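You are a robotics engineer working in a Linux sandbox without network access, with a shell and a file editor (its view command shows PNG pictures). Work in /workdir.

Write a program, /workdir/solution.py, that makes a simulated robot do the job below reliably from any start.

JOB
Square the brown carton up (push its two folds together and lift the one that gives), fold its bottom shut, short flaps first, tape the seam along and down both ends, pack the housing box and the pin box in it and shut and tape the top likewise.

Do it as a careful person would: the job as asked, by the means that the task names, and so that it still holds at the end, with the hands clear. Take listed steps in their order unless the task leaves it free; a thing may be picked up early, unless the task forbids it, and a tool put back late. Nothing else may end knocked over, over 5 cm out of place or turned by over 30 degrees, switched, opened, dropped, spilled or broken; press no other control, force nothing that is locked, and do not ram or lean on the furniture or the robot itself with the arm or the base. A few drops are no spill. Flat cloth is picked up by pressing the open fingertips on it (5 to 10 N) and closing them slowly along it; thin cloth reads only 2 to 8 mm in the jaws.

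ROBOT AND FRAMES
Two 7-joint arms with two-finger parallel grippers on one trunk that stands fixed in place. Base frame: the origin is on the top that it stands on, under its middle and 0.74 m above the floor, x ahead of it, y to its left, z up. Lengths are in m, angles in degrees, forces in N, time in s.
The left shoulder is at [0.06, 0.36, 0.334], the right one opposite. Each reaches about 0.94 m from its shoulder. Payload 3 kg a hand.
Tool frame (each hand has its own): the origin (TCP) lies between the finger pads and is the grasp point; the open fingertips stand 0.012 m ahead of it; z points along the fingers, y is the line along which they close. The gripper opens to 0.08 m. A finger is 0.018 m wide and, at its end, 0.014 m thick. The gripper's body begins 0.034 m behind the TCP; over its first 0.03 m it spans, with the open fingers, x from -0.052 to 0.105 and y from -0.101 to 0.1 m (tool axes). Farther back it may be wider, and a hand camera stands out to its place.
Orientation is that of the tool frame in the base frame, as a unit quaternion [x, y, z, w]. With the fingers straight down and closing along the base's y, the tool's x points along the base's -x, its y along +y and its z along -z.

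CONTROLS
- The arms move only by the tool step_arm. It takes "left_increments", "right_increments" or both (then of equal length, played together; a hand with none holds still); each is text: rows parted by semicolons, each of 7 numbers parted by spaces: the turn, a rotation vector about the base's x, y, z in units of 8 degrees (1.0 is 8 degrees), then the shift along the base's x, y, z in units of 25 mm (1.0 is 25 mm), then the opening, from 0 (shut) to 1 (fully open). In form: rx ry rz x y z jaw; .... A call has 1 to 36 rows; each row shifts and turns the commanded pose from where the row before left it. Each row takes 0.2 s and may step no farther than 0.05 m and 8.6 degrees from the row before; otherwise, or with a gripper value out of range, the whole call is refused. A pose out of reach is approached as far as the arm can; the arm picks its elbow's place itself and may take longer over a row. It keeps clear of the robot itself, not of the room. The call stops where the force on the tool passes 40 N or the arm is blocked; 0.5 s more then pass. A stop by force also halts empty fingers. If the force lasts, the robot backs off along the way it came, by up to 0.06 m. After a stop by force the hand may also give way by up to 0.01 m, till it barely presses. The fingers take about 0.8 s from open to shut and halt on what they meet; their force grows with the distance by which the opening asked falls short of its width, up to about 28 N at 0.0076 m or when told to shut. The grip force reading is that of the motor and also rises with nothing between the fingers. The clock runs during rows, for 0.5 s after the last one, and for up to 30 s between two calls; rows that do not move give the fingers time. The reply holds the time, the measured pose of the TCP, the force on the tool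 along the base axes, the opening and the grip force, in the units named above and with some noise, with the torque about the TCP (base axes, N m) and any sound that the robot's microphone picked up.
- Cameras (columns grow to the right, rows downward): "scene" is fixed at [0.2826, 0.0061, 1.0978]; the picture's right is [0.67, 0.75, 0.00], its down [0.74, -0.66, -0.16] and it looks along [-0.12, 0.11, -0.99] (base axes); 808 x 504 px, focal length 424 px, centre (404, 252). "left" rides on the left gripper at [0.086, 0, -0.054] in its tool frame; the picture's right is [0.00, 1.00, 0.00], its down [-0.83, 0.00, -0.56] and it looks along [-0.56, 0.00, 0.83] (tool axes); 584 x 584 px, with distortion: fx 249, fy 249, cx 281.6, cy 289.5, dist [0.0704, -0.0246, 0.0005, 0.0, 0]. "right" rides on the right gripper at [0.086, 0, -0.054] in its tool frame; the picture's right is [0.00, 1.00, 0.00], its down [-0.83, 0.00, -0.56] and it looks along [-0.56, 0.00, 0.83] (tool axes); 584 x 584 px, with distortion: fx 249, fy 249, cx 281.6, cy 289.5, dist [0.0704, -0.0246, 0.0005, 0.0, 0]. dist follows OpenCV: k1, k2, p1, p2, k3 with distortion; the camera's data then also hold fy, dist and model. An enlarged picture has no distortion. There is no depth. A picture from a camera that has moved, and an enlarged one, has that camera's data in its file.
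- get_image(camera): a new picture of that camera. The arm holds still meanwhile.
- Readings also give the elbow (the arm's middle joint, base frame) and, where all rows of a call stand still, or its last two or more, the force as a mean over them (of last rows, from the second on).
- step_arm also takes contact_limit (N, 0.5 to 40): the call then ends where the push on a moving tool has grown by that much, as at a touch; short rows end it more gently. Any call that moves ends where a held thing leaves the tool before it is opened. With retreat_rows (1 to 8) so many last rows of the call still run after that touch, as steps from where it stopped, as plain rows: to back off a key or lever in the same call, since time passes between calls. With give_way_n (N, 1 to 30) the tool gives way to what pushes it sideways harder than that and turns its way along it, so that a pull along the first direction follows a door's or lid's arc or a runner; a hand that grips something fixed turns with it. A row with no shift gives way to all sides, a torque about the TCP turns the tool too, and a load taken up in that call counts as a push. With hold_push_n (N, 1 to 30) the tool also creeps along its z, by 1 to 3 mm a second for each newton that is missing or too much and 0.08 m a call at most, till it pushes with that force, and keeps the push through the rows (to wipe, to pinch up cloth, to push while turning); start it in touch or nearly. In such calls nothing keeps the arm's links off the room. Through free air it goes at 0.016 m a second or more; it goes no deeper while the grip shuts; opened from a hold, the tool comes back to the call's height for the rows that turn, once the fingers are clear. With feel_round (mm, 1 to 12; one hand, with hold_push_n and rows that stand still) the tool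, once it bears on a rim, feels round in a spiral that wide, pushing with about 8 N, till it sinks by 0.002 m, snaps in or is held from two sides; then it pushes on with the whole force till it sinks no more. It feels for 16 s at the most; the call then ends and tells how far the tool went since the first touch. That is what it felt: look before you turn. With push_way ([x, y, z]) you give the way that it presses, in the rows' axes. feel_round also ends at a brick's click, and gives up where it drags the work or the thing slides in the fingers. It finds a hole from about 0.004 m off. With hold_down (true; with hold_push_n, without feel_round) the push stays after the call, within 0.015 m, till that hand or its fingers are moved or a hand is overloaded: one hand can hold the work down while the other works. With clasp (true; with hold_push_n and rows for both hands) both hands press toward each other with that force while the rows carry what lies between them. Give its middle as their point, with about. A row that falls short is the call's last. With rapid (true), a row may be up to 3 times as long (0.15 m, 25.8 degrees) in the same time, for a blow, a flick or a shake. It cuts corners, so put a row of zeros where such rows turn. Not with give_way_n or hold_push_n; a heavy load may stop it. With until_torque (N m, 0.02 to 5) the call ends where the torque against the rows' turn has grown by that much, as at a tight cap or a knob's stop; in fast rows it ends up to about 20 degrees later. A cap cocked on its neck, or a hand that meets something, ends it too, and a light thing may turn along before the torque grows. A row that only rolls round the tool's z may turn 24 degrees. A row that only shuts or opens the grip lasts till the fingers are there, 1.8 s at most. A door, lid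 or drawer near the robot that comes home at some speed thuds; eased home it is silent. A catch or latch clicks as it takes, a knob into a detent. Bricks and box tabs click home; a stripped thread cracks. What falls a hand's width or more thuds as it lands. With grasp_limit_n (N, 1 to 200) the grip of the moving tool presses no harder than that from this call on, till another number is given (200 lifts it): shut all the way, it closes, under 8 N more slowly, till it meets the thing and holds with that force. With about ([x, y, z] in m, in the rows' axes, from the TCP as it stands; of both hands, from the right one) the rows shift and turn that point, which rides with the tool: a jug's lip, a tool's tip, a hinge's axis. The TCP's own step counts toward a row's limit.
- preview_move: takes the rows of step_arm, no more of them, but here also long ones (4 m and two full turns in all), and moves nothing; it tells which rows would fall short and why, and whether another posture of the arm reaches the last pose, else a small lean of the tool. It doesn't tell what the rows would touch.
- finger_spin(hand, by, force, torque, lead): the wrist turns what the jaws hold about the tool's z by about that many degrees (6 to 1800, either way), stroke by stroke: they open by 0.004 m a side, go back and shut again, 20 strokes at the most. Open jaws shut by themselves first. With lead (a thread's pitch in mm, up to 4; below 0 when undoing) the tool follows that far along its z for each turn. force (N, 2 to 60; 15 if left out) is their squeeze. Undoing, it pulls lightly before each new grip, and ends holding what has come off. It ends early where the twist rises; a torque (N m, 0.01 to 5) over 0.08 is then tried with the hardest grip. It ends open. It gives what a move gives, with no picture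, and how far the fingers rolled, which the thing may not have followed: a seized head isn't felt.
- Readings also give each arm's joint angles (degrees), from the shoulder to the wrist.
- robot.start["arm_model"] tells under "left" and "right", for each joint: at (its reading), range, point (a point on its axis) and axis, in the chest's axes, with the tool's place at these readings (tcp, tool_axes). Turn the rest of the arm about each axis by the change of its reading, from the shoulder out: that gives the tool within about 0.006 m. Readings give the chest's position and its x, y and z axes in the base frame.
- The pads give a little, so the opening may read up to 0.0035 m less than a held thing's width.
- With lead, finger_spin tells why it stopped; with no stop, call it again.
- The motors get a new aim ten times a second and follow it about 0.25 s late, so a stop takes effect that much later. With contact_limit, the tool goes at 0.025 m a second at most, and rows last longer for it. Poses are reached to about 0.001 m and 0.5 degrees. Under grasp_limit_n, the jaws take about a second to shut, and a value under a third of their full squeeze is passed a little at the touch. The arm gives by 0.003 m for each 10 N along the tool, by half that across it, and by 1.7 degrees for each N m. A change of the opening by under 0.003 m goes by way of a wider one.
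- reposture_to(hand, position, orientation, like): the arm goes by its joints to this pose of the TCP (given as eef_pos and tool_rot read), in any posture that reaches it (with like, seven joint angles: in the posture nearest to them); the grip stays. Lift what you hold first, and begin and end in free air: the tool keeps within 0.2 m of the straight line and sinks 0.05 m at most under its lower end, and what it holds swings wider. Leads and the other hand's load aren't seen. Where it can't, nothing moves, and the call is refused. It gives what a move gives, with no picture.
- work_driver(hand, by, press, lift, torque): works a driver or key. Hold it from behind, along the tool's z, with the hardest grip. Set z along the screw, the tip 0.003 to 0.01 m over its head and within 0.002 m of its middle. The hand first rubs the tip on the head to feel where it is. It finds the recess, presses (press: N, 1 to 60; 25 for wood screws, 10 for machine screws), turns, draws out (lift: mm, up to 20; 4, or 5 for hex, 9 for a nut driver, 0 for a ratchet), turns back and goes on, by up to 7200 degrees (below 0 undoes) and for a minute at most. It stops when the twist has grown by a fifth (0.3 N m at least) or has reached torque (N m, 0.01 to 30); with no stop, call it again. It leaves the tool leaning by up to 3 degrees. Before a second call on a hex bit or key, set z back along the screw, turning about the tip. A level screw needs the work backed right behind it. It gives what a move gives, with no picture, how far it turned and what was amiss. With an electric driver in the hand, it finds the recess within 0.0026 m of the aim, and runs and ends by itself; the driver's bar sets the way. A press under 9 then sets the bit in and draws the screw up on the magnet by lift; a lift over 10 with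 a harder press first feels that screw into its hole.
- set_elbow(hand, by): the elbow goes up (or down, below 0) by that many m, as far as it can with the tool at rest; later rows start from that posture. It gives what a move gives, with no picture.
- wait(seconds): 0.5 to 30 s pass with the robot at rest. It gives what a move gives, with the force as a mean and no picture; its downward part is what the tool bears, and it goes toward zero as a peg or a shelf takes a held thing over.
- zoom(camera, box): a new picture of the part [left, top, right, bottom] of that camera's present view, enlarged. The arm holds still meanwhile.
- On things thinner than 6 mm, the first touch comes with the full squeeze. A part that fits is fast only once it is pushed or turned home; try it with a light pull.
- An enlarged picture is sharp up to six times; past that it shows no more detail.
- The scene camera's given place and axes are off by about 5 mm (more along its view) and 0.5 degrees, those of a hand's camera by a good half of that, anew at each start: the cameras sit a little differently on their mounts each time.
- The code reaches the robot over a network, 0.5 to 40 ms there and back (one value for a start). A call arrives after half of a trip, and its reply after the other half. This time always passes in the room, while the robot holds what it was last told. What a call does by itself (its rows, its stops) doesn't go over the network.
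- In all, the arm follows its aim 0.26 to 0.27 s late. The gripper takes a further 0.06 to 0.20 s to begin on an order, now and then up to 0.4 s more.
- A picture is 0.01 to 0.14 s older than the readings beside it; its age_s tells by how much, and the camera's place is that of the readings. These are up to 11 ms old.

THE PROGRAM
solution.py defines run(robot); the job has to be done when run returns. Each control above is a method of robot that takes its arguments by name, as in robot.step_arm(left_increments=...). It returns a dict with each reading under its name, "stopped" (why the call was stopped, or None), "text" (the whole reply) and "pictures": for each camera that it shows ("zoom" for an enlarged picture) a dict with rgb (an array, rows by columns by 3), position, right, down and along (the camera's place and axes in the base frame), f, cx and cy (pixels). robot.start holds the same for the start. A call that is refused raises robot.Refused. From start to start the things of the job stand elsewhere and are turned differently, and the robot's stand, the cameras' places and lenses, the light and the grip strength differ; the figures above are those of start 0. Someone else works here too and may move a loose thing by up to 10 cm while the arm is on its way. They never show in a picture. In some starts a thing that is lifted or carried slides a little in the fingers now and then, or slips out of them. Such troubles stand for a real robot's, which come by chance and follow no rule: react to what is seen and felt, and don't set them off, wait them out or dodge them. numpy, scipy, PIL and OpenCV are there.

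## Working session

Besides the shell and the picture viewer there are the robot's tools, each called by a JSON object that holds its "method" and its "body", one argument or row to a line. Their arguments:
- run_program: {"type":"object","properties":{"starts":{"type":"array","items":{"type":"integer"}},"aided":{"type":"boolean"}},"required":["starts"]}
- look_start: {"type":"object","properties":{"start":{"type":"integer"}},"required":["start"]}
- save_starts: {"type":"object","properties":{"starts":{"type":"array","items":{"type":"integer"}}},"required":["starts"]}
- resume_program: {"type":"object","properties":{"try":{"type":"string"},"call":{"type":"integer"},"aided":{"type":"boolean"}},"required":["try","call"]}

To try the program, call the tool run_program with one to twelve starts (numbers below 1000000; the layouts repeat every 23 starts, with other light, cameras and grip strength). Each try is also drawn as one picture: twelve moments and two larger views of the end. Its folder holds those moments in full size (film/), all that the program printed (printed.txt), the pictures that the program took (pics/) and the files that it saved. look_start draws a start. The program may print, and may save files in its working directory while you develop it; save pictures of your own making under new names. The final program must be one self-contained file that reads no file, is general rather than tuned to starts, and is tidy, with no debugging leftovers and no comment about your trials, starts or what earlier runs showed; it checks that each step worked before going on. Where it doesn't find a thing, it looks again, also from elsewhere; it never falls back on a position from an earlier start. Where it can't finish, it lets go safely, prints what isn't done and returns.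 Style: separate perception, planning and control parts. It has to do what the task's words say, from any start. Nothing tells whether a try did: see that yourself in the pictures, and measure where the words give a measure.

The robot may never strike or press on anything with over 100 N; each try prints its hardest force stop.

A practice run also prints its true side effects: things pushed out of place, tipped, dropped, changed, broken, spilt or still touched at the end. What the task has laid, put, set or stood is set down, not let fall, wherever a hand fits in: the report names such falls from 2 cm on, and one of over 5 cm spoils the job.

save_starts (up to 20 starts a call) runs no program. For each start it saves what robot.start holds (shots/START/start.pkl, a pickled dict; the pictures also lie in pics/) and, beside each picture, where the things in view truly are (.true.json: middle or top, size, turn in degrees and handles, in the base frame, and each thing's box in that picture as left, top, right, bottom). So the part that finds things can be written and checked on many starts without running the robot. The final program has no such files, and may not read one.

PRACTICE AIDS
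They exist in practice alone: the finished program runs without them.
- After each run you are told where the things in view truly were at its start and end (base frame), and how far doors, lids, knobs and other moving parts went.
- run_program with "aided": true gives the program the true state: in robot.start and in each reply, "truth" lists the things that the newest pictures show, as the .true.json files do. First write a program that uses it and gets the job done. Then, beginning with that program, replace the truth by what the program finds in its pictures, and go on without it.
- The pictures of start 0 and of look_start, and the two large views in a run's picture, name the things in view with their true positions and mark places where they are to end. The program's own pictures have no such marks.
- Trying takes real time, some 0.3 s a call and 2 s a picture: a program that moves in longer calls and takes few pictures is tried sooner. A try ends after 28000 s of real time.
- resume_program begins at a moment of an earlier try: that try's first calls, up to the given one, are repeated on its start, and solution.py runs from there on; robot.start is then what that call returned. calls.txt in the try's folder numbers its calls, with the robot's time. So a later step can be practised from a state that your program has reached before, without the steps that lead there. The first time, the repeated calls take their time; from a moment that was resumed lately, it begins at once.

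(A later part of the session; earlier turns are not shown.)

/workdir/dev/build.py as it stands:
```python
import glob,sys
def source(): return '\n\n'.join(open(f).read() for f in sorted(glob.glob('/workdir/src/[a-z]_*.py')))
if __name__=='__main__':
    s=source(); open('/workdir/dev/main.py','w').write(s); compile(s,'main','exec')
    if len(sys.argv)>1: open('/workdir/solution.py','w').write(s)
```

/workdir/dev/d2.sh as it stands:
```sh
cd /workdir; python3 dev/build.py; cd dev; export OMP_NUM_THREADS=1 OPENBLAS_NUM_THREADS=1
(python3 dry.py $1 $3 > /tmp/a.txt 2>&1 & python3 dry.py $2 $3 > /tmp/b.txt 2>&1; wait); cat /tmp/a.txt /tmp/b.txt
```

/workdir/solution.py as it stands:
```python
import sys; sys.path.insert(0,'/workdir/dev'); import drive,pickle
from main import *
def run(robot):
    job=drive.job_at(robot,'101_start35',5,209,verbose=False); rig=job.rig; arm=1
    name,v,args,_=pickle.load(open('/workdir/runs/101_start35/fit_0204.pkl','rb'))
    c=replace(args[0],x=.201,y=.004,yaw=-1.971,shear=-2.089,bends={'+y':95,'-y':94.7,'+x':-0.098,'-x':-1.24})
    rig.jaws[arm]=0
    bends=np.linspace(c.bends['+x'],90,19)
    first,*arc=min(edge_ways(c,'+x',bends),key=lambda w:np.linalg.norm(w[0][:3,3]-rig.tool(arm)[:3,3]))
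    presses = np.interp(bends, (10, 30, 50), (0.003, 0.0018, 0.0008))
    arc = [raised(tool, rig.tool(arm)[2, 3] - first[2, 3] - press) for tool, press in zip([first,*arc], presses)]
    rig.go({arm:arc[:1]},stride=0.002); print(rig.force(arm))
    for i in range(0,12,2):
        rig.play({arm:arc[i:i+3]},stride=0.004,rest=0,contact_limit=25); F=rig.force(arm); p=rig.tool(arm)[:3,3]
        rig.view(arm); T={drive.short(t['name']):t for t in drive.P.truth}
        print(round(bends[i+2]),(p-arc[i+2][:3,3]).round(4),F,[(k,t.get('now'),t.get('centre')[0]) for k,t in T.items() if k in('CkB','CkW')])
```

```bash
cd /workdir; cat src/f_control.py src/e_ways.py
```

```text
# ======================================================================================
# Control
# ======================================================================================

class Rig:
    """The robot's controls in terms of poses. It keeps the arms of its room up to date."""

    def __init__(self, robot):
        self.robot, self.readings, self.sounds = robot, {}, []
        self.room = Room({})
        self._note(robot.start)
        self.jaws = dict.fromkeys(ARM_NAME, JAW_SPAN)
        self.corrections = {}            # of the hands' cameras

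    def _note(self, reply):
        self.readings.update(reply)
        self.room.joints.update({arm: np.array(self._read(arm, "joint angles")) for arm in ARM_NAME})
        for line in reply.get("text", "").splitlines():
            if line.startswith("heard"):
                self.sounds += re.findall("rip|snap", line)
        return reply

    def _read(self, arm, name):
        return self.readings[f"{ARM_NAME[arm]}_{name}"]

    def _judge(self, reply, exact=True):
        """Whether a call has ended at a touch that was asked for. Other stops are troubles."""
        stop = self._note(reply)["stopped"]
        if stop and "held thing left" in stop:
            raise Slipped("a thing slipped out of the fingers")
        if stop and "as much as was asked" not in stop:
            raise Blocked(stop)
        if exact and "out of reach" in reply["text"]:
            raise Blocked("an arm fell short of its aim")
        return bool(stop)

    def tool(self, arm):
        return pose(self._read(arm, "eef_pos"), Rotation.from_quat(self._read(arm, "tool_rot")).as_matrix())

    def force(self, arm):
        return np.array(self._read(arm, "contact_force"))

    def opening(self, arm):
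        return self._read(arm, "opening")

    def grip(self, arm):
        return self._read(arm, "grasp_force")

    def view(self, arm=None):
        """A new view from a hand's camera, or from the scene camera."""
        camera = ARM_NAME.get(arm, "scene")
        picture = self._note(self.robot.get_image(camera=camera))["pictures"][camera]
        return View(picture, self.room.blockers(arm), self.corrections.get(arm, pose()))

    def play(self, ways, stride=0.02, swing=5, rest=1, exact=True, **manner):
        """Shifts and turns each hand as its way does, from wherever it is aimed now."""
        rows = {arm: [] for arm in ways}
        for leg in range(max(map(len, ways.values())) - 1):
            ends = {arm: [way[min(leg + i, len(way) - 1)] for i in (0, 1)] for arm, way in ways.items()}
            count = max(steps_between(*pair, stride, swing) for pair in ends.values())
            for arm, pair in ends.items():
                shift, spin = difference(*pair)
                rows[arm] += [np.r_[spin / 8, shift / 0.025] / count] * count
        for arm in ways:
            rows[arm] = [" ".join(f"{value:.5f}" for value in (*row, self.jaws[arm] / JAW_SPAN))
                         for row in rows[arm] + [np.zeros(6)] * rest]
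        for first in range(0, max(map(len, rows.values())), 36):
            increments = {f"{ARM_NAME[arm]}_increments": "; ".join(rows[arm][first:first + 36]) for arm in ways}
            try:
                if self._judge(self.robot.step_arm(**increments, **manner), exact):
                    return True
            except self.robot.Refused as refusal:
                raise Blocked(f"a move was refused: {refusal}") from refusal
        return False

    def go(self, ways, **manner):
        """Leads each hand from where it is through the poses of its way."""
        return self.play({arm: [self.tool(arm), *way] for arm, way in ways.items()}, **manner)

    def shift(self, arm, by, **manner):
        return self.go({arm: [moved(self.tool(arm), by)]}, **manner)

    def feel(self, arm, by, force=2.5, stride=0.002):
        """Creeps along a shift till the tool touches something; tells whether it has."""
        return self.shift(arm, by, stride=stride, contact_limit=force)

    def bear(self, arm, direction, force, way=None, rest=8, **manner):
        """Pushes in a direction with a steady force, at rest or along a way."""
        self.play({arm: way or [self.tool(arm)]}, rest=rest, hold_push_n=force,
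                  push_way=[float(value) for value in direction], **manner)

    def set_jaws(self, jaws, rest=4):
        self.jaws.update(jaws)
        self.go({arm: [] for arm in jaws}, rest=rest)

    def travel(self, arm, goal):
        """Takes an arm to a posture, round whatever is in the way."""
        for attempt in range(10):
            for corner in route(self.room, arm, goal, seed=attempt) or ():
                if not self._swing(arm, corner, 20 if attempt else 55):
                    break
            there = steps_between(self.tool(arm), tool_pose(arm, goal), 0.02, 5) == 1
            if np.abs(self.room.joints[arm] - goal).max() < (25 if there else 12):
                return
        raise Blocked(f"the {ARM_NAME[arm]} arm found no way")

    def _swing(self, arm, goal, most):
        """A straight joint move in pieces; tells whether the arm has kept to it.

        Where a piece is refused, the tool alone is led a little on.
        """
        start = self.room.joints[arm]
        for joints in np.linspace(start, goal, int(np.ceil((np.abs(goal - start).max() - 0.3) / most)) + 1)[1:]:
            tool = tool_pose(arm, joints)
            try:
                self._judge(self.robot.reposture_to(
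                    hand=ARM_NAME[arm], position=tool[:3, 3].tolist(), like=joints.tolist(),
                    orientation=Rotation.from_matrix(tool[:3, :3]).as_quat().tolist()))
            except self.robot.Refused:
                line = np.linspace(self.room.joints[arm], joints, 6)[1:]
                self.go({arm: [tool_pose(arm, q) for q in line if np.abs(q - self.room.joints[arm]).max() <= 20]}, exact=False)
                return False
            if np.abs(self.room.joints[arm] - joints).max() > 20:
                return False
        return True

    def begin(self, arm, ways, touch=()):
        """Takes an arm to the beginning of the best of the ways, and returns that way."""
        found = [option for way in ways for option in options(self.room, arm, way, touch)]
        for option in ranked(self.room, arm, found)[:4]:
            if route(self.room, arm, option.path[0]):
                self.travel(arm, option.path[0])
                return option.way
        raise Blocked(f"the {ARM_NAME[arm]} arm cannot get at it")

    def onward(self, arm, ways, touch):
        """The best of the ways for an arm to go on from where it is, or None."""
        here, starts = self.tool(arm), self.room.joints[arm][None]
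        found = ranked(self.room, arm, [option for way in ways for option in options(self.room, arm, [here, *way], touch, starts)])
        return found[0].way[1:] if found else None

    def begin_both(self, ways, touch):
        """Likewise for both arms, each with its own list of ways."""
        pair = paired(self.room, ways, touch)
        if not pair:
            raise Blocked("the arms cannot both get at it")
        self.rest(list(pair)[1])
        for arm, option in pair.items():
            self.travel(arm, option.path[0])
        return {arm: option.way for arm, option in pair.items()}

    def rest(self, *arms):
        for arm in arms:
            self.travel(arm, REST)
# ======================================================================================
# Planning: the ways of the tool
# ======================================================================================

OFF_CENTRE = 0.026                       # the hand with its camera is centred this far from the tool
HOVER = 0.016                            # from this height on, a held thing is lowered by feel
CREASE_JAWS = 0.07
TAIL = 0.047                             # the tape runs this far down the ends
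LAST_SLOPE = 141                         # of the gun on the last wall: its blade just clears that


def hand_down(place, camera_side):
    return pose(place, axes(-Z, camera_side))


def raised(tool, height):
    return moved(tool, Z * height)


def box_ways(frame, size, goal, height, narrow=False):
    """Ways to take a box by its long sides and set it on a goal: look, grip, lift, bring, lower, leave.

    Where it is `narrow`, it is the hand with its camera that is centred on the goal. Deep down
    there, the box is set on one edge, so that the wrist stays over the flaps.
    """
    ways, grip = [], hand_down((0.04 - size[0] / 2, 0, size[2] - 0.006), X)
    tilts = (8, -8) if narrow and goal[2, 3] < 0.02 else (0,)
    for flip, goal_flip, tilt in itertools.product((0, 180), (0, 180), tilts):
        pick, tilted = frame @ flat_pose(0, 0, flip) @ grip, pose(Z * size[1] / 2 * sin(abs(tilt)), turn(X, tilt))
        put = goal @ tilted @ flat_pose(0, 0, goal_flip) @ (hand_down((-OFF_CENTRE, 0, grip[2, 3]), X) if narrow else grip)
        over = raised(put, height - goal[2, 3])
        ways.append([raised(pick, 0.14), pick, raised(pick, height), over, put, raised(over, 0.03)])
    return ways


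def drag_way(press, frames, lift=0.07):
    """The tool comes down on a thing at `press` (in the thing's frame) and takes it through the frames."""
    tools = [frame @ press for frame in frames]
    return [raised(tools[0], lift), *tools, raised(tools[-1], lift)]


def slide_ways(frame, size, goal):
    """Shut fingertips on a box slide it to a goal. The wrist leans forward, away from the post and the arms' feet."""
    spots = [frame[:2, 3] + frame[:2, 0] * size[0] * part for part in (0, 0.3, -0.3)]
    return [drag_way(press_pose(*spot, size[2], yaw, lean, turn(Z, toward) @ X), [pose(), pose(goal[:3, 3] - frame[:3, 3])])
            for spot, yaw, lean, toward in itertools.product(spots, range(0, 360, 90), (20, 36), (0, 45, -45))]


def align_ways(arm, side, frames):
    """One of two shut hands on the flat carton. They take it through the frames and don't turn themselves."""
    spots = [carry_points(frame, vec(0.04, arm * 0.15 - side * 0.03, 0))[:2] for frame in frames]
    return [drag_way(press_pose(0, 0, 3 * BOARD, yaw), [pose((*spot, 0)) for spot in spots]) for yaw in (90, 270)]


def slid(opening):
    """The tube is slid toward the middle of the table while its far fold rises."""
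    return Y * 0.06 * np.clip((opening - 30) / 50, 0, 1)


def stop_pose(opening, squeeze):
    """The hand that backs the near fold, in the frame of a tube whose far fold is on the left.

    It draws back as the wall beside it rises, till its body bears on that wall.
    """
    height = 0.014 + 0.03 * np.clip((opening - 55) / 30, 0, 1)
    back = FINGER_HALF_WIDTH
    if opening > 30:
        back = max(back, 0.052 + (BOARD - (height + 0.03) * cos(opening)) / sin(opening))
    return hand_down(vec(0.02, -LENGTH / 2 - back + squeeze, height) + slid(opening), -Y)


def lift_pose(opening, squeeze):
    """The shut hand that lifts the far fold, in the same frame. It swings round as the fold rises."""
    lean, swing = 33, 80 * np.clip((opening - 15) / 65, 0, 1)
    to_wrist = X * cos(swing) - Y * sin(swing)
    rotation = axes(-to_wrist * sin(lean) - Z * cos(lean), -to_wrist)
    y, z = tube_section(opening)[2] + (BOARD * sin(opening) - squeeze - 0.002 * cos(opening), 0.002)
    beside = 0.012 * cos(swing) + FINGER_HALF_WIDTH / cos(lean) * sin(swing)
    place = vec(0.046 - 0.014 * cos(swing) + 0.016 * sin(swing), y + beside, max(z, 0.0136))
    return pose(place - rotation[:, 2] * 0.004 + slid(opening), rotation)


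def clasp_pose(arm, centre, roll, lean, lean_to=0, gap=0.0):
    """Shut fingertips on an end wall, opposite `centre` (a pose).

    The wrist leans off the wall's normal, forward (`lean_to` 0) or upward (90). At roll 0
    the camera is on top, and a positive roll brings the carton's front end up.
    """
    toward = vec(cos(lean_to), 0, sin(lean_to))
    rotation = turn(np.cross(toward, Y), lean) @ axes(Y, Z) @ turn(Z, -roll)
    normal = rotation[1]
    corner = (FINGER_HALF_WIDTH * abs(normal[0]) + FINGER_THICKNESS * abs(normal[1])) / normal[2]
    place = -Y * (LENGTH / 2 + BOARD + gap) - rotation[:, 2] * (FINGER_TIP + corner)
    return centre @ mirrored(pose(place, rotation), -arm)


def on_flap(radius, bend):
    """A point of a flap's outer face, in its hinge's frame."""
    return turn(X, -bend) @ vec(0, -BOARD, radius)


def edge_ways(carton, flap, bends):
    """The shut fingertips ride on the flap's free edge and lead it round its hinge.

    The hand fits between the upright long flaps only lengthwise and beside their middle.
    """
    hinge = carton.frame @ carton.hinge(flap)
    if flap in SHORT_FLAPS:
        hands = [hand_down(-camera * OFF_CENTRE - Y * 0.005, camera) for camera in (X, -X)]
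    else:
        hands = [hand_down(X * along - Y * 0.003, -Y) for along in (0, 0.04, -0.04)]
    lag = Y * 0.004 / 90 * (flap in LONG_FLAPS)
    return [[hinge @ moved(hand, on_flap(FLAP, bend) + Z * FINGER_TIP - lag * bend) for bend in bends] for hand in hands]


def crease_ways(carton, flap):
    """One open finger takes a sprung short flap down inside, while the other passes outside."""
    hinge = carton.frame @ carton.hinge(flap)
    points = [on_flap(0.062, bend) - Y * (CREASE_JAWS / 2 + FINGER_THICKNESS) for bend in range(40, 91, 10)]
    points += [on_flap(0.048, bend) - Y * CREASE_JAWS / 2 for bend in (102, 114, 126, 138)]
    return [[hinge @ hand_down(point - camera * OFF_CENTRE + Z * FINGER_TIP, camera) for point in points]
            for camera in (X, -X)]


def press_pose(x, y, top, yaw, lean=0, lean_to=Y):
    """Fingertips on a thing's top, the camera `yaw` from +y, the wrist leaning toward `lean_to`."""
    rotation = turn(np.cross(Z, lean_to), lean) @ turn(Z, yaw) @ axes(-Z, Y)
    corner = np.abs(rotation[2, :2]) @ (FINGER_HALF_WIDTH, FINGER_THICKNESS)
    return pose(vec(x, y, top + corner) - rotation[:, 2] * FINGER_TIP, rotation)


def hold_spots():
    """Distance from the seam and height over the top of a spot near a long flap's edge, as that is shut."""
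    spots = [on_flap(0.072, bend) for bend in np.linspace(SPRUNG, 90, 10)]
    return [(WIDTH / 2 - spot[1], spot[2] - BOARD) for spot in spots]


def hold_ways(carton):
    """Open fingers astride the seam take a spot of each long flap down. The spots lie `stagger` before and behind y.

    With its camera underneath (0), the hand can't lean as far as with the camera on top.
    """
    ways = []
    hands = [(0, 0, 0), (0, 0, 180), (0.007, 15, 0), (0.007, 15, 180), (0.007, 25, 0), (0.016, 25, 0), (0.016, 30, 180)]
    for (stagger, lean, camera), y in itertools.product(hands, (-0.025, -0.05, -0.075)):
        skews = [(np.degrees(np.arctan2(stagger, aside)), height) for aside, height in hold_spots()]
        way = [carton.frame @ press_pose(0, y, carton.top + height, skew + camera, lean, turn(Z, skew) @ Y) for skew, height in skews]
        ways.append([raised(way[-1], 0.09), raised(way[0], 0.02), *way])
    return ways


def backstop_ways(carton):
    """Open fingers come down from high up on the taped end of the carton, behind the gun."""
    presses = [carton.frame @ press_pose(x, y, carton.top, yaw, lean, -X) for x, y in ((-0.04, 0.04), (-0.015, 0.07))
               for yaw, lean in ((0, 0), (180, 0), (90, 20), (270, 20), (270, 30))]
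    return [[moved(press, start), press] for press in presses for start in ((0, 0, 0.2), (-0.035, 0, 0.2), (0, -0.05, 0.2))]


def gun_grip(twist=0):
    """The tool in the gun's frame, next to the roll. The camera's mount lies on the handle, so the gun cannot tip.

    A hard push can still `twist` the handle between the fingers.
    """
    return pose((-0.034, -0.015, -0.009), turn(Z, twist) @ axes(turn(Y, -13) @ -Z, -X))


def gun_way(frame):
    """Down to the lying gun's handle."""
    pick = raised(frame, GUN_HALF_THICKNESS) @ gun_grip()
    return [raised(pick, 0.052), pick]


def gun_pose(y, z, slope):
    """The upright gun in the carton's frame: its roller at (y, z), its handle `slope` up from +y."""
    rotation = axes(X, -Y * cos(slope) - Z * sin(slope))
    return pose(vec(0, y, z) - rotation @ ROLLER, rotation)


def tape_legs(carton, grip, last_slope=LAST_SLOPE):
    """The tool's way for each leg of a run of tape, from the +y end to the -y end."""
    def leg(*stations):
        stations = np.array(stations, float) + (0, carton.top, 0)
        fine = [stations[0]]
        for start, end in zip(stations, stations[1:]):
            fine += list(np.linspace(start, end, int(abs(end[2] - start[2]) / 3) + 2)[1:])
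        return [carton.frame @ gun_pose(*station) @ grip for station in fine]

    edge, r = LENGTH / 2 + BOARD, ROLLER_RADIUS
    wall = edge + r
    stiffer = (0, 0.0022, 0.003, 0.0022, 0)      # the wrist gives less while the roller is right under it
    return {"near": leg((wall + 0.02, -TAIL, 47), (wall + 0.008, -TAIL, 47)),
            "up": leg((wall, -TAIL, 47), (wall, -0.02, 47), (wall, 0, 54)),
            "over": leg((wall, 0, 54), (wall, r, 57), (edge + 0.004, r + 0.006, 60), (edge - 0.003, r + 0.006, 62)),
            "lock": leg((edge - 0.003, r, 62), (edge - 0.03, r, 66)),
            "along": leg(*np.linspace((edge - 0.03, r, 66), (0.02 - edge, r, 136), 5) + np.outer(stiffer, Y)),
            "end": leg((0.02 - edge, r, 136), (0.007 - edge, r, 137)),
            "round": leg((0.007 - edge, r, 137), (-edge, r + 0.005, 138), (-wall, r, 140), (-wall - 0.004, -0.01, LAST_SLOPE)),
            "down": leg((-wall, -0.01, last_slope), (-wall, -TAIL, last_slope)),
            "cut": leg((-wall, -TAIL, last_slope), (-wall, -TAIL, last_slope - 8), (-wall - 0.004, -TAIL, last_slope - 16)),
            "away": leg((-wall - 0.004, -TAIL, last_slope - 16), (-wall - 0.025, -TAIL + 0.01, last_slope - 16))}


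def gun_load(grip):
    return np.c_[carry_points(np.linalg.inv(grip), GUN_SPHERES[:, :3]), GUN_SPHERES[:, 3]]


@dataclass
class TapePlan:
    gun: Option
    holder: Option
    backstop: Option

    @property
    def score(self):
        scores = [min(option.score, 1) for option in (self.gun, self.holder, self.backstop)]
        return min(scores) + 0.05 * np.mean(scores)


def plan_taping(room, arm, carton, grip):
    """Postures for the gun's arm, and for the other one as it holds the carton at each end, or None."""
    legs = tape_legs(carton, grip)
    room = Room({**room.joints, -arm: REST}, {arm: gun_load(grip), -arm: NO_LOAD},
                {**room.blocks, CARTON: [Block.around(*board) for board in carton.shut.boards()]})
    way = sum(legs.values(), [])
    counts = np.cumsum([len(subdivide(leg, *FINE)) - 1 for leg in legs.values()])
    locked, at_end = (counts[list(legs).index(name)] for name in ("lock", "along"))

    guns = [gun for gun in options(room, arm, way, (CARTON,), spacing=4) if gun.score > 0]
    if not guns:
        return None
    holders, backstops = ([option for way in ways for option in options(room, -arm, way, (CARTON,)) if option.score > 0]
                          for ways in (hold_ways(carton), backstop_ways(carton)))

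    def beside(helpers, gun_path):
        def scores(joints):
            return np.minimum(room.with_arm(arm, gun_path[::-6]).clearance(-arm, joints, (CARTON,)) / 0.03, 1)

        at_work = np.minimum(scores(np.array([helper.path[-1] for helper in helpers])), [helper.score for helper in helpers])
        return max((replace(helpers[i], score=min(at_work[i], scores(np.linspace(*helpers[i].path[[0, -1]], 8)).min()))
                    for i in np.argsort(-at_work, kind="stable")[:40]), key=lambda helper: helper.score)

    plans = [TapePlan(gun, beside(holders, gun.path[:locked + 3]), beside(backstops, gun.path[at_end:]))
             for gun in guns[:8] if holders and backstops]
    return max(plans, key=lambda plan: plan.score, default=None)
```

```bash
cd /workdir; time sh dev/d2.sh 13,1,0 15,4,8
```

```text
== 13 side -1 62s
   plan 0.66 x0.190 g0.68 h0.62 b1.00 
   tape/take_gun/free_gun 0.21 jm:4.655 dex:0.064 base:0.006 tape gun:0.001
   pack_boxes/carry_box/reach_box 0.29 jm:13.415 dex:0.080 other:0.009 housing box:0.032 pin box:-0.008 carton:0.012
   pack_boxes/carry_box/reach_box/onward 0.29 jm:13.415 dex:0.077 other:0.009 pin box:-0.000 carton:0.012
   plan 0.45 x0.180 g0.50 h0.42 b0.65 jm:13.532 dex:0.078 base:0.014 self:0.016 other:-0.047 pin box:0.022 leaflet:0.013 | jm:10.017 dex:0.017 post:0.024 carton:0.015 | jm:10.476 dex:0.094 post:0.021 carton:0.032
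   tape/run_tape/tack/<genexpr>/onward 0.23 jm:13.484 dex:0.162 base:0.017 self:0.030 leaflet:0.007
== 1 side 1 82s
   plan 0.69 x0.200 g0.69 h1.00 b0.65 
   tape/run_tape/tack/<genexpr>/onward -0.27 jm:-4.267 dex:0.109
   tape/run_tape/tack/<genexpr>/onward -0.20 jm:-3.280 dex:0.109
   tape/run_tape/tack/<genexpr>/onward -0.14 jm:-2.292 dex:0.109
   tape/run_tape/tack/<genexpr>/onward -0.08 jm:-1.305 dex:0.109
   tape/run_tape/tack/<genexpr>/onward -0.02 jm:-0.317 dex:0.109
   tape/run_tape/tack/<genexpr>/onward 0.04 jm:0.672 dex:0.109
   !tape/run_tape/tack err0.000 jm2 gap0.044
   !tape/run_tape/tack err0.000 jm2 gap0.045
   !tape/run_tape/tack err0.000 jm2 gap0.046
   pack_boxes/carry_box/reach_box 0.29 jm:13.415 dex:0.080 other:0.009 housing box:0.032 pin box:-0.008 carton:0.012
   pack_boxes/carry_box/reach_box/onward 0.29 jm:13.415 dex:0.077 other:0.009 pin box:-0.000 carton:0.012
   plan 0.49 x0.190 g0.70 h1.00 b0.45 
   tape/run_tape/tack/<genexpr>/onward 0.26 jm:4.136 dex:0.108 other:0.015 pin box:0.009
== 0 side 1 83s
   plan 0.69 x0.200 g0.69 h1.00 b0.65 
   tape/run_tape/tack/<genexpr>/onward -0.27 jm:-4.267 dex:0.109
   tape/run_tape/tack/<genexpr>/onward -0.20 jm:-3.280 dex:0.109
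   tape/run_tape/tack/<genexpr>/onward -0.14 jm:-2.292 dex:0.109
   tape/run_tape/tack/<genexpr>/onward -0.08 jm:-1.305 dex:0.109
   tape/run_tape/tack/<genexpr>/onward -0.02 jm:-0.317 dex:0.109
   tape/run_tape/tack/<genexpr>/onward 0.04 jm:0.672 dex:0.109
   !tape/run_tape/tack err0.000 jm2 gap0.044
   !tape/run_tape/tack err0.000 jm2 gap0.045
   !tape/run_tape/tack err0.000 jm2 gap0.046
   pack_boxes/carry_box/reach_box 0.29 jm:13.415 dex:0.080 other:0.009 housing box:0.032 pin box:-0.008 carton:0.012
   pack_boxes/carry_box/reach_box/onward 0.29 jm:13.415 dex:0.077 other:0.009 pin box:-0.000 carton:0.012
   plan 0.49 x0.190 g0.70 h1.00 b0.45 
   tape/run_tape/tack/<genexpr>/onward 0.26 jm:4.136 dex:0.108 other:0.015 pin box:0.009
== 15 side -1 70s
   plan 0.66 x0.190 g0.68 h0.62 b1.00 
   pack_boxes/carry_box/reach_box 0.29 jm:13.415 dex:0.080 other:0.009 housing box:0.032 pin box:-0.008 carton:0.012
   pack_boxes/carry_box/reach_box/onward 0.29 jm:13.415 dex:0.077 other:0.009 pin box:-0.000 carton:0.012
   plan 0.45 x0.180 g0.54 h0.42 b0.65 jm:13.532 dex:0.078 base:0.014 self:0.016 other:-0.047 pin box:0.022 leaflet:0.023 | jm:10.017 dex:0.017 post:0.024 carton:0.015 | jm:10.476 dex:0.094 post:0.021 carton:0.032
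== 4 side -1 73s
   park_boxes/carry_box/reach_box 0.28 jm:11.800 dex:0.085 base:0.009 other:0.013 pin box:-0.008
   park_boxes/carry_box/reach_box/onward 0.28 jm:11.800 dex:0.085 base:0.008 other:0.010 pin box:-0.000
   square_up/draw_flat_carton/align_flat_carton/begin_both/paired 0.20 jm:3.261 dex:0.058 post:0.025 other:-0.017
   plan 0.66 x0.190 g0.68 h0.62 b1.00 
   pack_boxes/carry_box/reach_box 0.29 jm:13.415 dex:0.080 other:0.009 housing box:0.032 pin box:-0.008 carton:0.012
   pack_boxes/carry_box/reach_box/onward 0.29 jm:13.415 dex:0.077 other:0.009 pin box:-0.000 carton:0.012
   plan 0.45 x0.180 g0.54 h0.42 b0.65 jm:13.532 dex:0.078 base:0.014 self:0.016 other:-0.047 pin box:0.022 | jm:10.017 dex:0.017 post:0.024 carton:0.015 | jm:10.476 dex:0.094 post:0.021 carton:0.032
== 8 side 1 81s
   park_boxes/carry_box/reach_box 0.29 jm:5.480 dex:0.084 base:0.010 other:0.009 housing box:0.022 pin box:-0.008
   park_boxes/carry_box/reach_box/onward 0.29 jm:5.480 dex:0.084 base:0.010 other:0.010 housing box:0.017 pin box:-0.000
   plan 0.69 x0.200 g0.69 h1.00 b0.65 
   tape/run_tape/tack/<genexpr>/onward -0.27 jm:-4.267 dex:0.109
   tape/run_tape/tack/<genexpr>/onward -0.20 jm:-3.280 dex:0.109
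   tape/run_tape/tack/<genexpr>/onward -0.14 jm:-2.292 dex:0.109
   tape/run_tape/tack/<genexpr>/onward -0.08 jm:-1.305 dex:0.109
   tape/run_tape/tack/<genexpr>/onward -0.02 jm:-0.317 dex:0.109
   tape/run_tape/tack/<genexpr>/onward 0.04 jm:0.672 dex:0.109
   !tape/run_tape/tack err0.000 jm2 gap0.044
   !tape/run_tape/tack err0.000 jm2 gap0.045
   !tape/run_tape/tack err0.000 jm2 gap0.046
   pack_boxes/carry_box/reach_box 0.29 jm:13.415 dex:0.080 other:0.009 housing box:0.032 pin box:-0.008 carton:0.012
   pack_boxes/carry_box/reach_box/onward 0.29 jm:13.415 dex:0.077 other:0.009 pin box:-0.000 carton:0.012
   plan 0.49 x0.190 g0.70 h1.00 b0.45 
   tape/run_tape/tack/<genexpr>/onward 0.26 jm:4.136 dex:0.108 other:0.015 pin box:0.009
real	3m47.702s
user	6m18.567s
sys	0m20.300s
```

```bash
cd /workdir; cp -r src src_ctx17; python3 dev/build.py x; wc solution.py; head -30 solution.py
```

```text
 2025 11737 99189 solution.py
"""Square up a flat carton, tape its bottom, pack two boxes into it and tape its top.

Parts, in this order: geometry, the robot's body, the things' shapes, perception,
planning, control, and the job itself. Lengths are in m, angles in degrees, and
poses are 4 x 4 matrices in the base frame.
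"""
import itertools
import re
from contextlib import contextmanager, suppress
from dataclasses import dataclass, field, replace

import cv2
import numpy as np
from scipy.ndimage import map_coordinates
from scipy.spatial.transform import Rotation


class Trouble(Exception):
    """A step has not worked."""


class Blocked(Trouble):
    """A move could not be made as planned. What the hand holds is still in it."""


class Slipped(Trouble):
    """A held thing has left the fingers."""


# ======================================================================================
```

{"method": "run_program", "body": {
  "starts": [92,54,40,71]
}}

```text
start 92: the program ran to its end; ended at 1641 s after 766 calls; force stops 0; side effects: none; picture: runs/104_start92/film.png
truly, at the start (base frame, m): housing box middle [0.196, -0.172, 0.015], turned -57.0 degrees; brown carton inside top [0.16, 0.165, 0.089], turned 90.0 degrees; pin box middle [0.043, -0.122, 0.02], turned -80.0 degrees; brown carton left bottom flap middle [0.205, 0.13, 0.009], turned to 0.0 degrees (shut 90.0, open 0.0); brown carton back bottom flap middle [0.209, 0.335, 0.012], turned to 0.0 degrees (shut 90.0, open 0.0); brown carton front bottom flap middle [0.209, 0.165, 0.002], turned to 0.0 degrees (shut 90.0, open 0.0)
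truly, at the end (base frame, m): brown carton middle [0.104, 0.045, 0.052], turned 89.0 degrees
truly, parts that move: brown carton left bottom flap turns from 90 (shut) to 0 (open) degrees: 0 at the start, 0 to 164.5 on the way, 90.7 at the end; brown carton back bottom flap turns from 90 (shut) to 0 (open) degrees: 0 at the start, -0.1 to 90.4 on the way, 90 at the end; brown carton front bottom flap turns from 90 (shut) to 0 (open) degrees: 0 at the start, -0.6 to 90.4 on the way, 90 at the end; brown carton left wall turns from 90 (shut) to 0 (open) degrees: 2 at the start, 2 to 135 on the way, 87.8 at the end; brown carton left top flap turns from 90 (shut) to 0 (open) degrees: 0 at the start, -0.2 to 163.9 on the way, 94.7 at the end; brown carton front top flap turns from 90 (shut) to 0 (open) degrees: 0 at the start, -1.5 to 90.4 on the way, 90.4 at the end; brown carton back wall turns from 90 (shut) to 0 (open) degrees: 178 at the start, 45 to 178 on the way, 92.2 at the end; brown carton back top flap turns from 90 (shut) to 0 (open) degrees: 0 at the start, -0.9 to 90.4 on the way, 90.1 at the end
The carton is packed and taped.

start 54: the program ran to its end; ended at 1677 s after 786 calls; force stops 0; side effects: none; picture: runs/104_start54/film.png
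truly, at the start (base frame, m): housing box middle [0.197, -0.1, 0.015], turned 80.0 degrees; brown carton inside top [0.16, 0.115, 0.089], turned 90.0 degrees; pin box middle [0.054, -0.152, 0.02], turned 176.0 degrees; brown carton back bottom flap middle [0.209, 0.285, 0.012], turned to 0.0 degrees (shut 90.0, open 0.0)
truly, at the end (base frame, m): brown carton middle [0.106, 0.043, 0.052], turned 87.0 degrees
truly, parts that move: brown carton back bottom flap turns from 90 (shut) to 0 (open) degrees: 0 at the start, -0.9 to 90.4 on the way, 90 at the end; brown carton left bottom flap turns from 90 (shut) to 0 (open) degrees: 0 at the start, -0.1 to 168.5 on the way, 90.1 at the end; brown carton front bottom flap turns from 90 (shut) to 0 (open) degrees: 0 at the start, 0 to 90.4 on the way, 90 at the end; brown carton left wall turns from 90 (shut) to 0 (open) degrees: 2 at the start, 2 to 135 on the way, 87.8 at the end; brown carton left top flap turns from 90 (shut) to 0 (open) degrees: 0 at the start, -2.5 to 166.1 on the way, 95.8 at the end; brown carton front top flap turns from 90 (shut) to 0 (open) degrees: 0 at the start, -1.6 to 90.4 on the way, 90.4 at the end; brown carton back wall turns from 90 (shut) to 0 (open) degrees: 178 at the start, 45 to 178 on the way, 92.2 at the end; brown carton back top flap turns from 90 (shut) to 0 (open) degrees: 0 at the start, -0.2 to 90.4 on the way, 90.1 at the end
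The carton is packed and taped.

start 40: the program ran to its end; ended at 1565 s after 715 calls; force stops 0; side effects: none; picture: runs/104_start40/film.png
truly, at the start (base frame, m): housing box middle [0.164, -0.151, 0.015], turned 116.0 degrees; brown carton inside top [0.16, 0.115, 0.089], turned 90.0 degrees; pin box middle [0.038, -0.199, 0.02], turned 83.0 degrees; brown carton back bottom flap middle [0.209, 0.285, 0.012], turned to 0.0 degrees (shut 90.0, open 0.0); brown carton front bottom flap middle [0.209, 0.115, 0.002], turned to 0.0 degrees (shut 90.0, open 0.0); brown carton left bottom flap middle [0.205, 0.08, 0.009], turned to 0.0 degrees (shut 90.0, open 0.0)
truly, at the end (base frame, m): brown carton middle [0.105, 0.047, 0.052], turned 87.0 degrees
truly, parts that move: brown carton back bottom flap turns from 90 (shut) to 0 (open) degrees: 0 at the start, 0 to 90.4 on the way, 90 at the end; brown carton front bottom flap turns from 90 (shut) to 0 (open) degrees: 0 at the start, -0.8 to 90.4 on the way, 90 at the end; brown carton left bottom flap turns from 90 (shut) to 0 (open) degrees: 0 at the start, -0.2 to 163.7 on the way, 89.9 at the end; brown carton left wall turns from 90 (shut) to 0 (open) degrees: 2 at the start, 2 to 135 on the way, 87.8 at the end; brown carton left top flap turns from 90 (shut) to 0 (open) degrees: 0 at the start, -1.5 to 164 on the way, 94.6 at the end; brown carton front top flap turns from 90 (shut) to 0 (open) degrees: 0 at the start, -1.5 to 90.4 on the way, 90.4 at the end; brown carton back wall turns from 90 (shut) to 0 (open) degrees: 178 at the start, 45 to 178 on the way, 92.2 at the end; brown carton back top flap turns from 90 (shut) to 0 (open) degrees: 0 at the start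, -0.5 to 90.4 on the way, 90 at the end
The carton is packed and taped.

start 71: the program ran to its end; ended at 1570 s after 734 calls; force stops 0; side effects: none; picture: runs/104_start71/film.png
truly, at the start (base frame, m): housing box middle [0.092, 0.176, 0.015], turned 35.0 degrees; brown carton inside top [0.09, -0.165, 0.089], turned -90.0 degrees; pin box middle [0.215, 0.147, 0.02], turned -77.0 degrees; leaflet middle [0.529, -0.25, 0.133], turned -90.0 degrees; clipboard middle [0.5, 0.28, 0.009], turned -84.0 degrees; brown carton back top flap middle [0.229, -0.335, 0.012], turned to 0.0 degrees (shut 90.0, open 0.0); red tape gun middle [0.164, -0.586, 0.029], turned 10.0 degrees
truly, at the end (base frame, m): brown carton middle [0.272, -0.022, 0.052], turned -94.0 degrees
truly, parts that move: brown carton back top flap turns from 90 (shut) to 0 (open) degrees: 0 at the start, -0.3 to 90.3 on the way, 90.3 at the end; brown carton left top flap turns from 90 (shut) to 0 (open) degrees: 0 at the start, 0 to 168 on the way, 95.7 at the end; brown carton left wall turns from 90 (shut) to 0 (open) degrees: 2 at the start, 2 to 135 on the way, 87.8 at the end; brown carton front top flap turns from 90 (shut) to 0 (open) degrees: 0 at the start, -0.9 to 90.4 on the way, 90.3 at the end; brown carton left bottom flap turns from 90 (shut) to 0 (open) degrees: 0 at the start, 0 to 164.3 on the way, 89.7 at the end; brown carton front bottom flap turns from 90 (shut) to 0 (open) degrees: 0 at the start, -1.3 to 90.4 on the way, 90 at the end; brown carton back wall turns from 90 (shut) to 0 (open) degrees: 178 at the start, 45 to 178 on the way, 92.2 at the end; brown carton back bottom flap turns from 90 (shut) to 0 (open) degrees: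 0 at the start, 0 to 90.4 on the way, 90 at the end
The carton is packed and taped.
```

View /workdir/runs/104_start92/film.png

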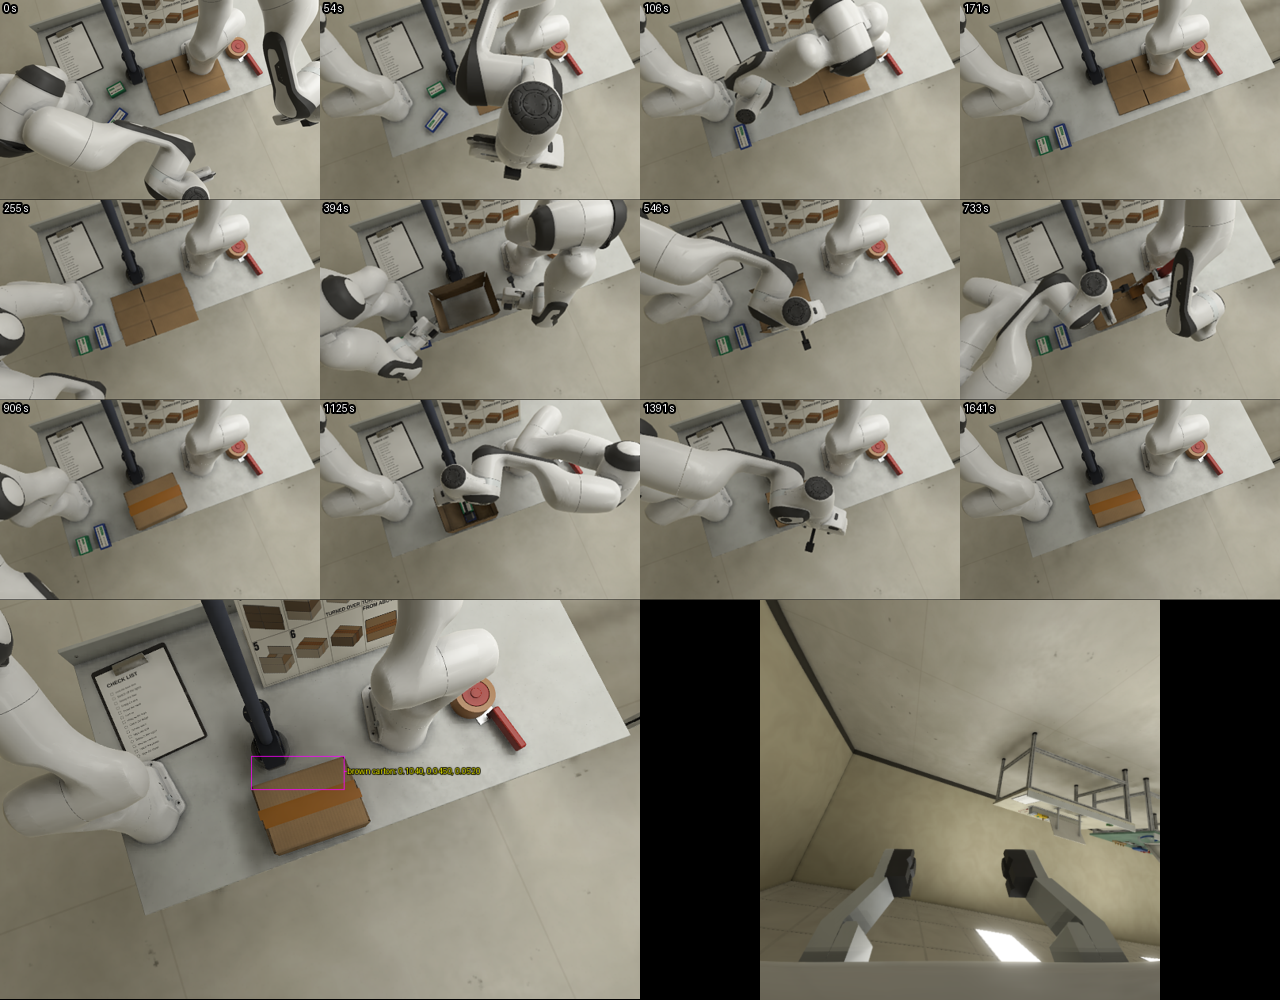

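```bash
cd /workdir; ls runs/104_start92 runs/104_start92/film; ls runs/104_start92/pics | tail -12; cat dev/tail.py; cat dev/sheet.py; tail -5 runs/104_start92/calls.txt | cut -c1-200
```

```text
runs/104_start92:
calls.txt
film
film.png
pics
printed.txt
solution.py

runs/104_start92/film:
00_0s.png
01_54s.png
02_106s.png
03_171s.png
04_255s.png
05_394s.png
06_546s.png
07_733s.png
08_906s.png
09_1125s.png
10_1391s.png
11_1641s.png
696_right.json
696_right.png
706_right.json
706_right.png
727_left.json
727_left.png
815_right.json
815_right.png
819_right.json
819_right.png
827_left.json
827_left.png
"""tail.py run/pics/file x y yaw top end : rectified end wall"""
import sys,json; sys.path.insert(0,'/workdir/dev')
from main import *
from PIL import Image
def rect(f,x,y,yaw,top,end):
    p=json.load(open(f'/workdir/runs/{f}.json')); p['rgb']=np.array(Image.open(f'/workdir/runs/{f}.png').convert('RGB'))
    v=View(p,np.zeros((0,4)))
    u,d=np.meshgrid(np.arange(-0.1,0.1,0.0005),np.arange(-0.02,0.12,0.0005))
    P=carry_points(flat_pose(x,y,yaw),np.stack([u,np.full_like(u,end*0.124),top-d],-1).reshape(-1,3)).reshape(*u.shape,3)
    im=np.stack([v.read(v.rgb[...,c].astype(float),P) for c in range(3)],-1).astype(np.uint8)
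    im[::20,:12]=255; im[40,:40]=255
    return im
if __name__=='__main__':
    L=[('096_start36/pics/447_left',.1905,-.0475,-2.35,.191,-1),('091_start34/pics/453_left',.19,-.05,-2.1,.191,-1),('091_start34/pics/461_right',.19,-.05,-2.1,.191,1),
       ('090_start82/pics/454_left',.19,-.05,-2.1,.191,-1),('091_start34/pics/811_left',.187,-.021,-3.9,.107,-1),('091_start34/pics/818_right',.187,-.021,-3.9,.107,1)]
    ims=[rect(*a) for a in L]
    Image.fromarray(np.vstack([np.hstack(ims[:3]),np.hstack(ims[3:])])).save('/workdir/view/a.png')
"""sheet.py run[_start] [first last|a,b,c] [-c cols] [-h height] [-n filter]: contact sheet -> view/a.png"""
import sys,glob,cv2,numpy as np,os
a=sys.argv[1:]; cols=3; H=420
if '-c' in a: i=a.index('-c'); cols=int(a[i+1]); del a[i:i+2]
if '-h' in a: i=a.index('-h'); H=int(a[i+1]); del a[i:i+2]
pat=''
if '-n' in a: i=a.index('-n'); pat=a[i+1]; del a[i:i+2]
r,*s=a[0].split('_'); runs=sorted(glob.glob(f'/workdir/runs/{int(r):03d}_start{s[0] if s else "*"}'))
num=lambda f:int(os.path.basename(f).split('_')[0]); fs=[]
for run in runs:
    g=sorted(glob.glob(run+'/pics/*.png'))
    if len(a)>1 and ',' in a[1]: g=[f for f in g if num(f) in [int(x) for x in a[1].split(',') if x]]
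    else: g=[f for f in g if (int(a[1]) if len(a)>1 else 1)<=num(f)<=(int(a[2]) if len(a)>2 else 9999)]
    fs+=[f for f in g if pat in os.path.basename(f)]
ims=[]
for f in fs:
    im=cv2.imread(f); im=cv2.resize(im,(int(im.shape[1]*H/im.shape[0]),H),interpolation=cv2.INTER_AREA)
    g=np.percentile(im,98); im=np.clip(im*(235/max(g,120)),0,255).astype(np.uint8)
    cv2.putText(im,f.split('/')[-3][9:]+':'+os.path.basename(f)[:-4],(4,16),0,0.5,(0,255,255),1); ims.append(im)
rows=[np.hstack(ims[i:i+cols]) for i in range(0,len(ims),cols)]; W=max(r.shape[1] for r in rows)
cv2.imwrite('/workdir/view/a.png',np.vstack([np.pad(r,((0,0),(0,W-r.shape[1]),(0,0))) for r in rows])); print(runs,len(fs))
757 1634.7 s reposture_to
758 1634.7 s get_image
759 1636.7 s reposture_to
760 1639.5 s reposture_to
761 1641.4 s reposture_to
```

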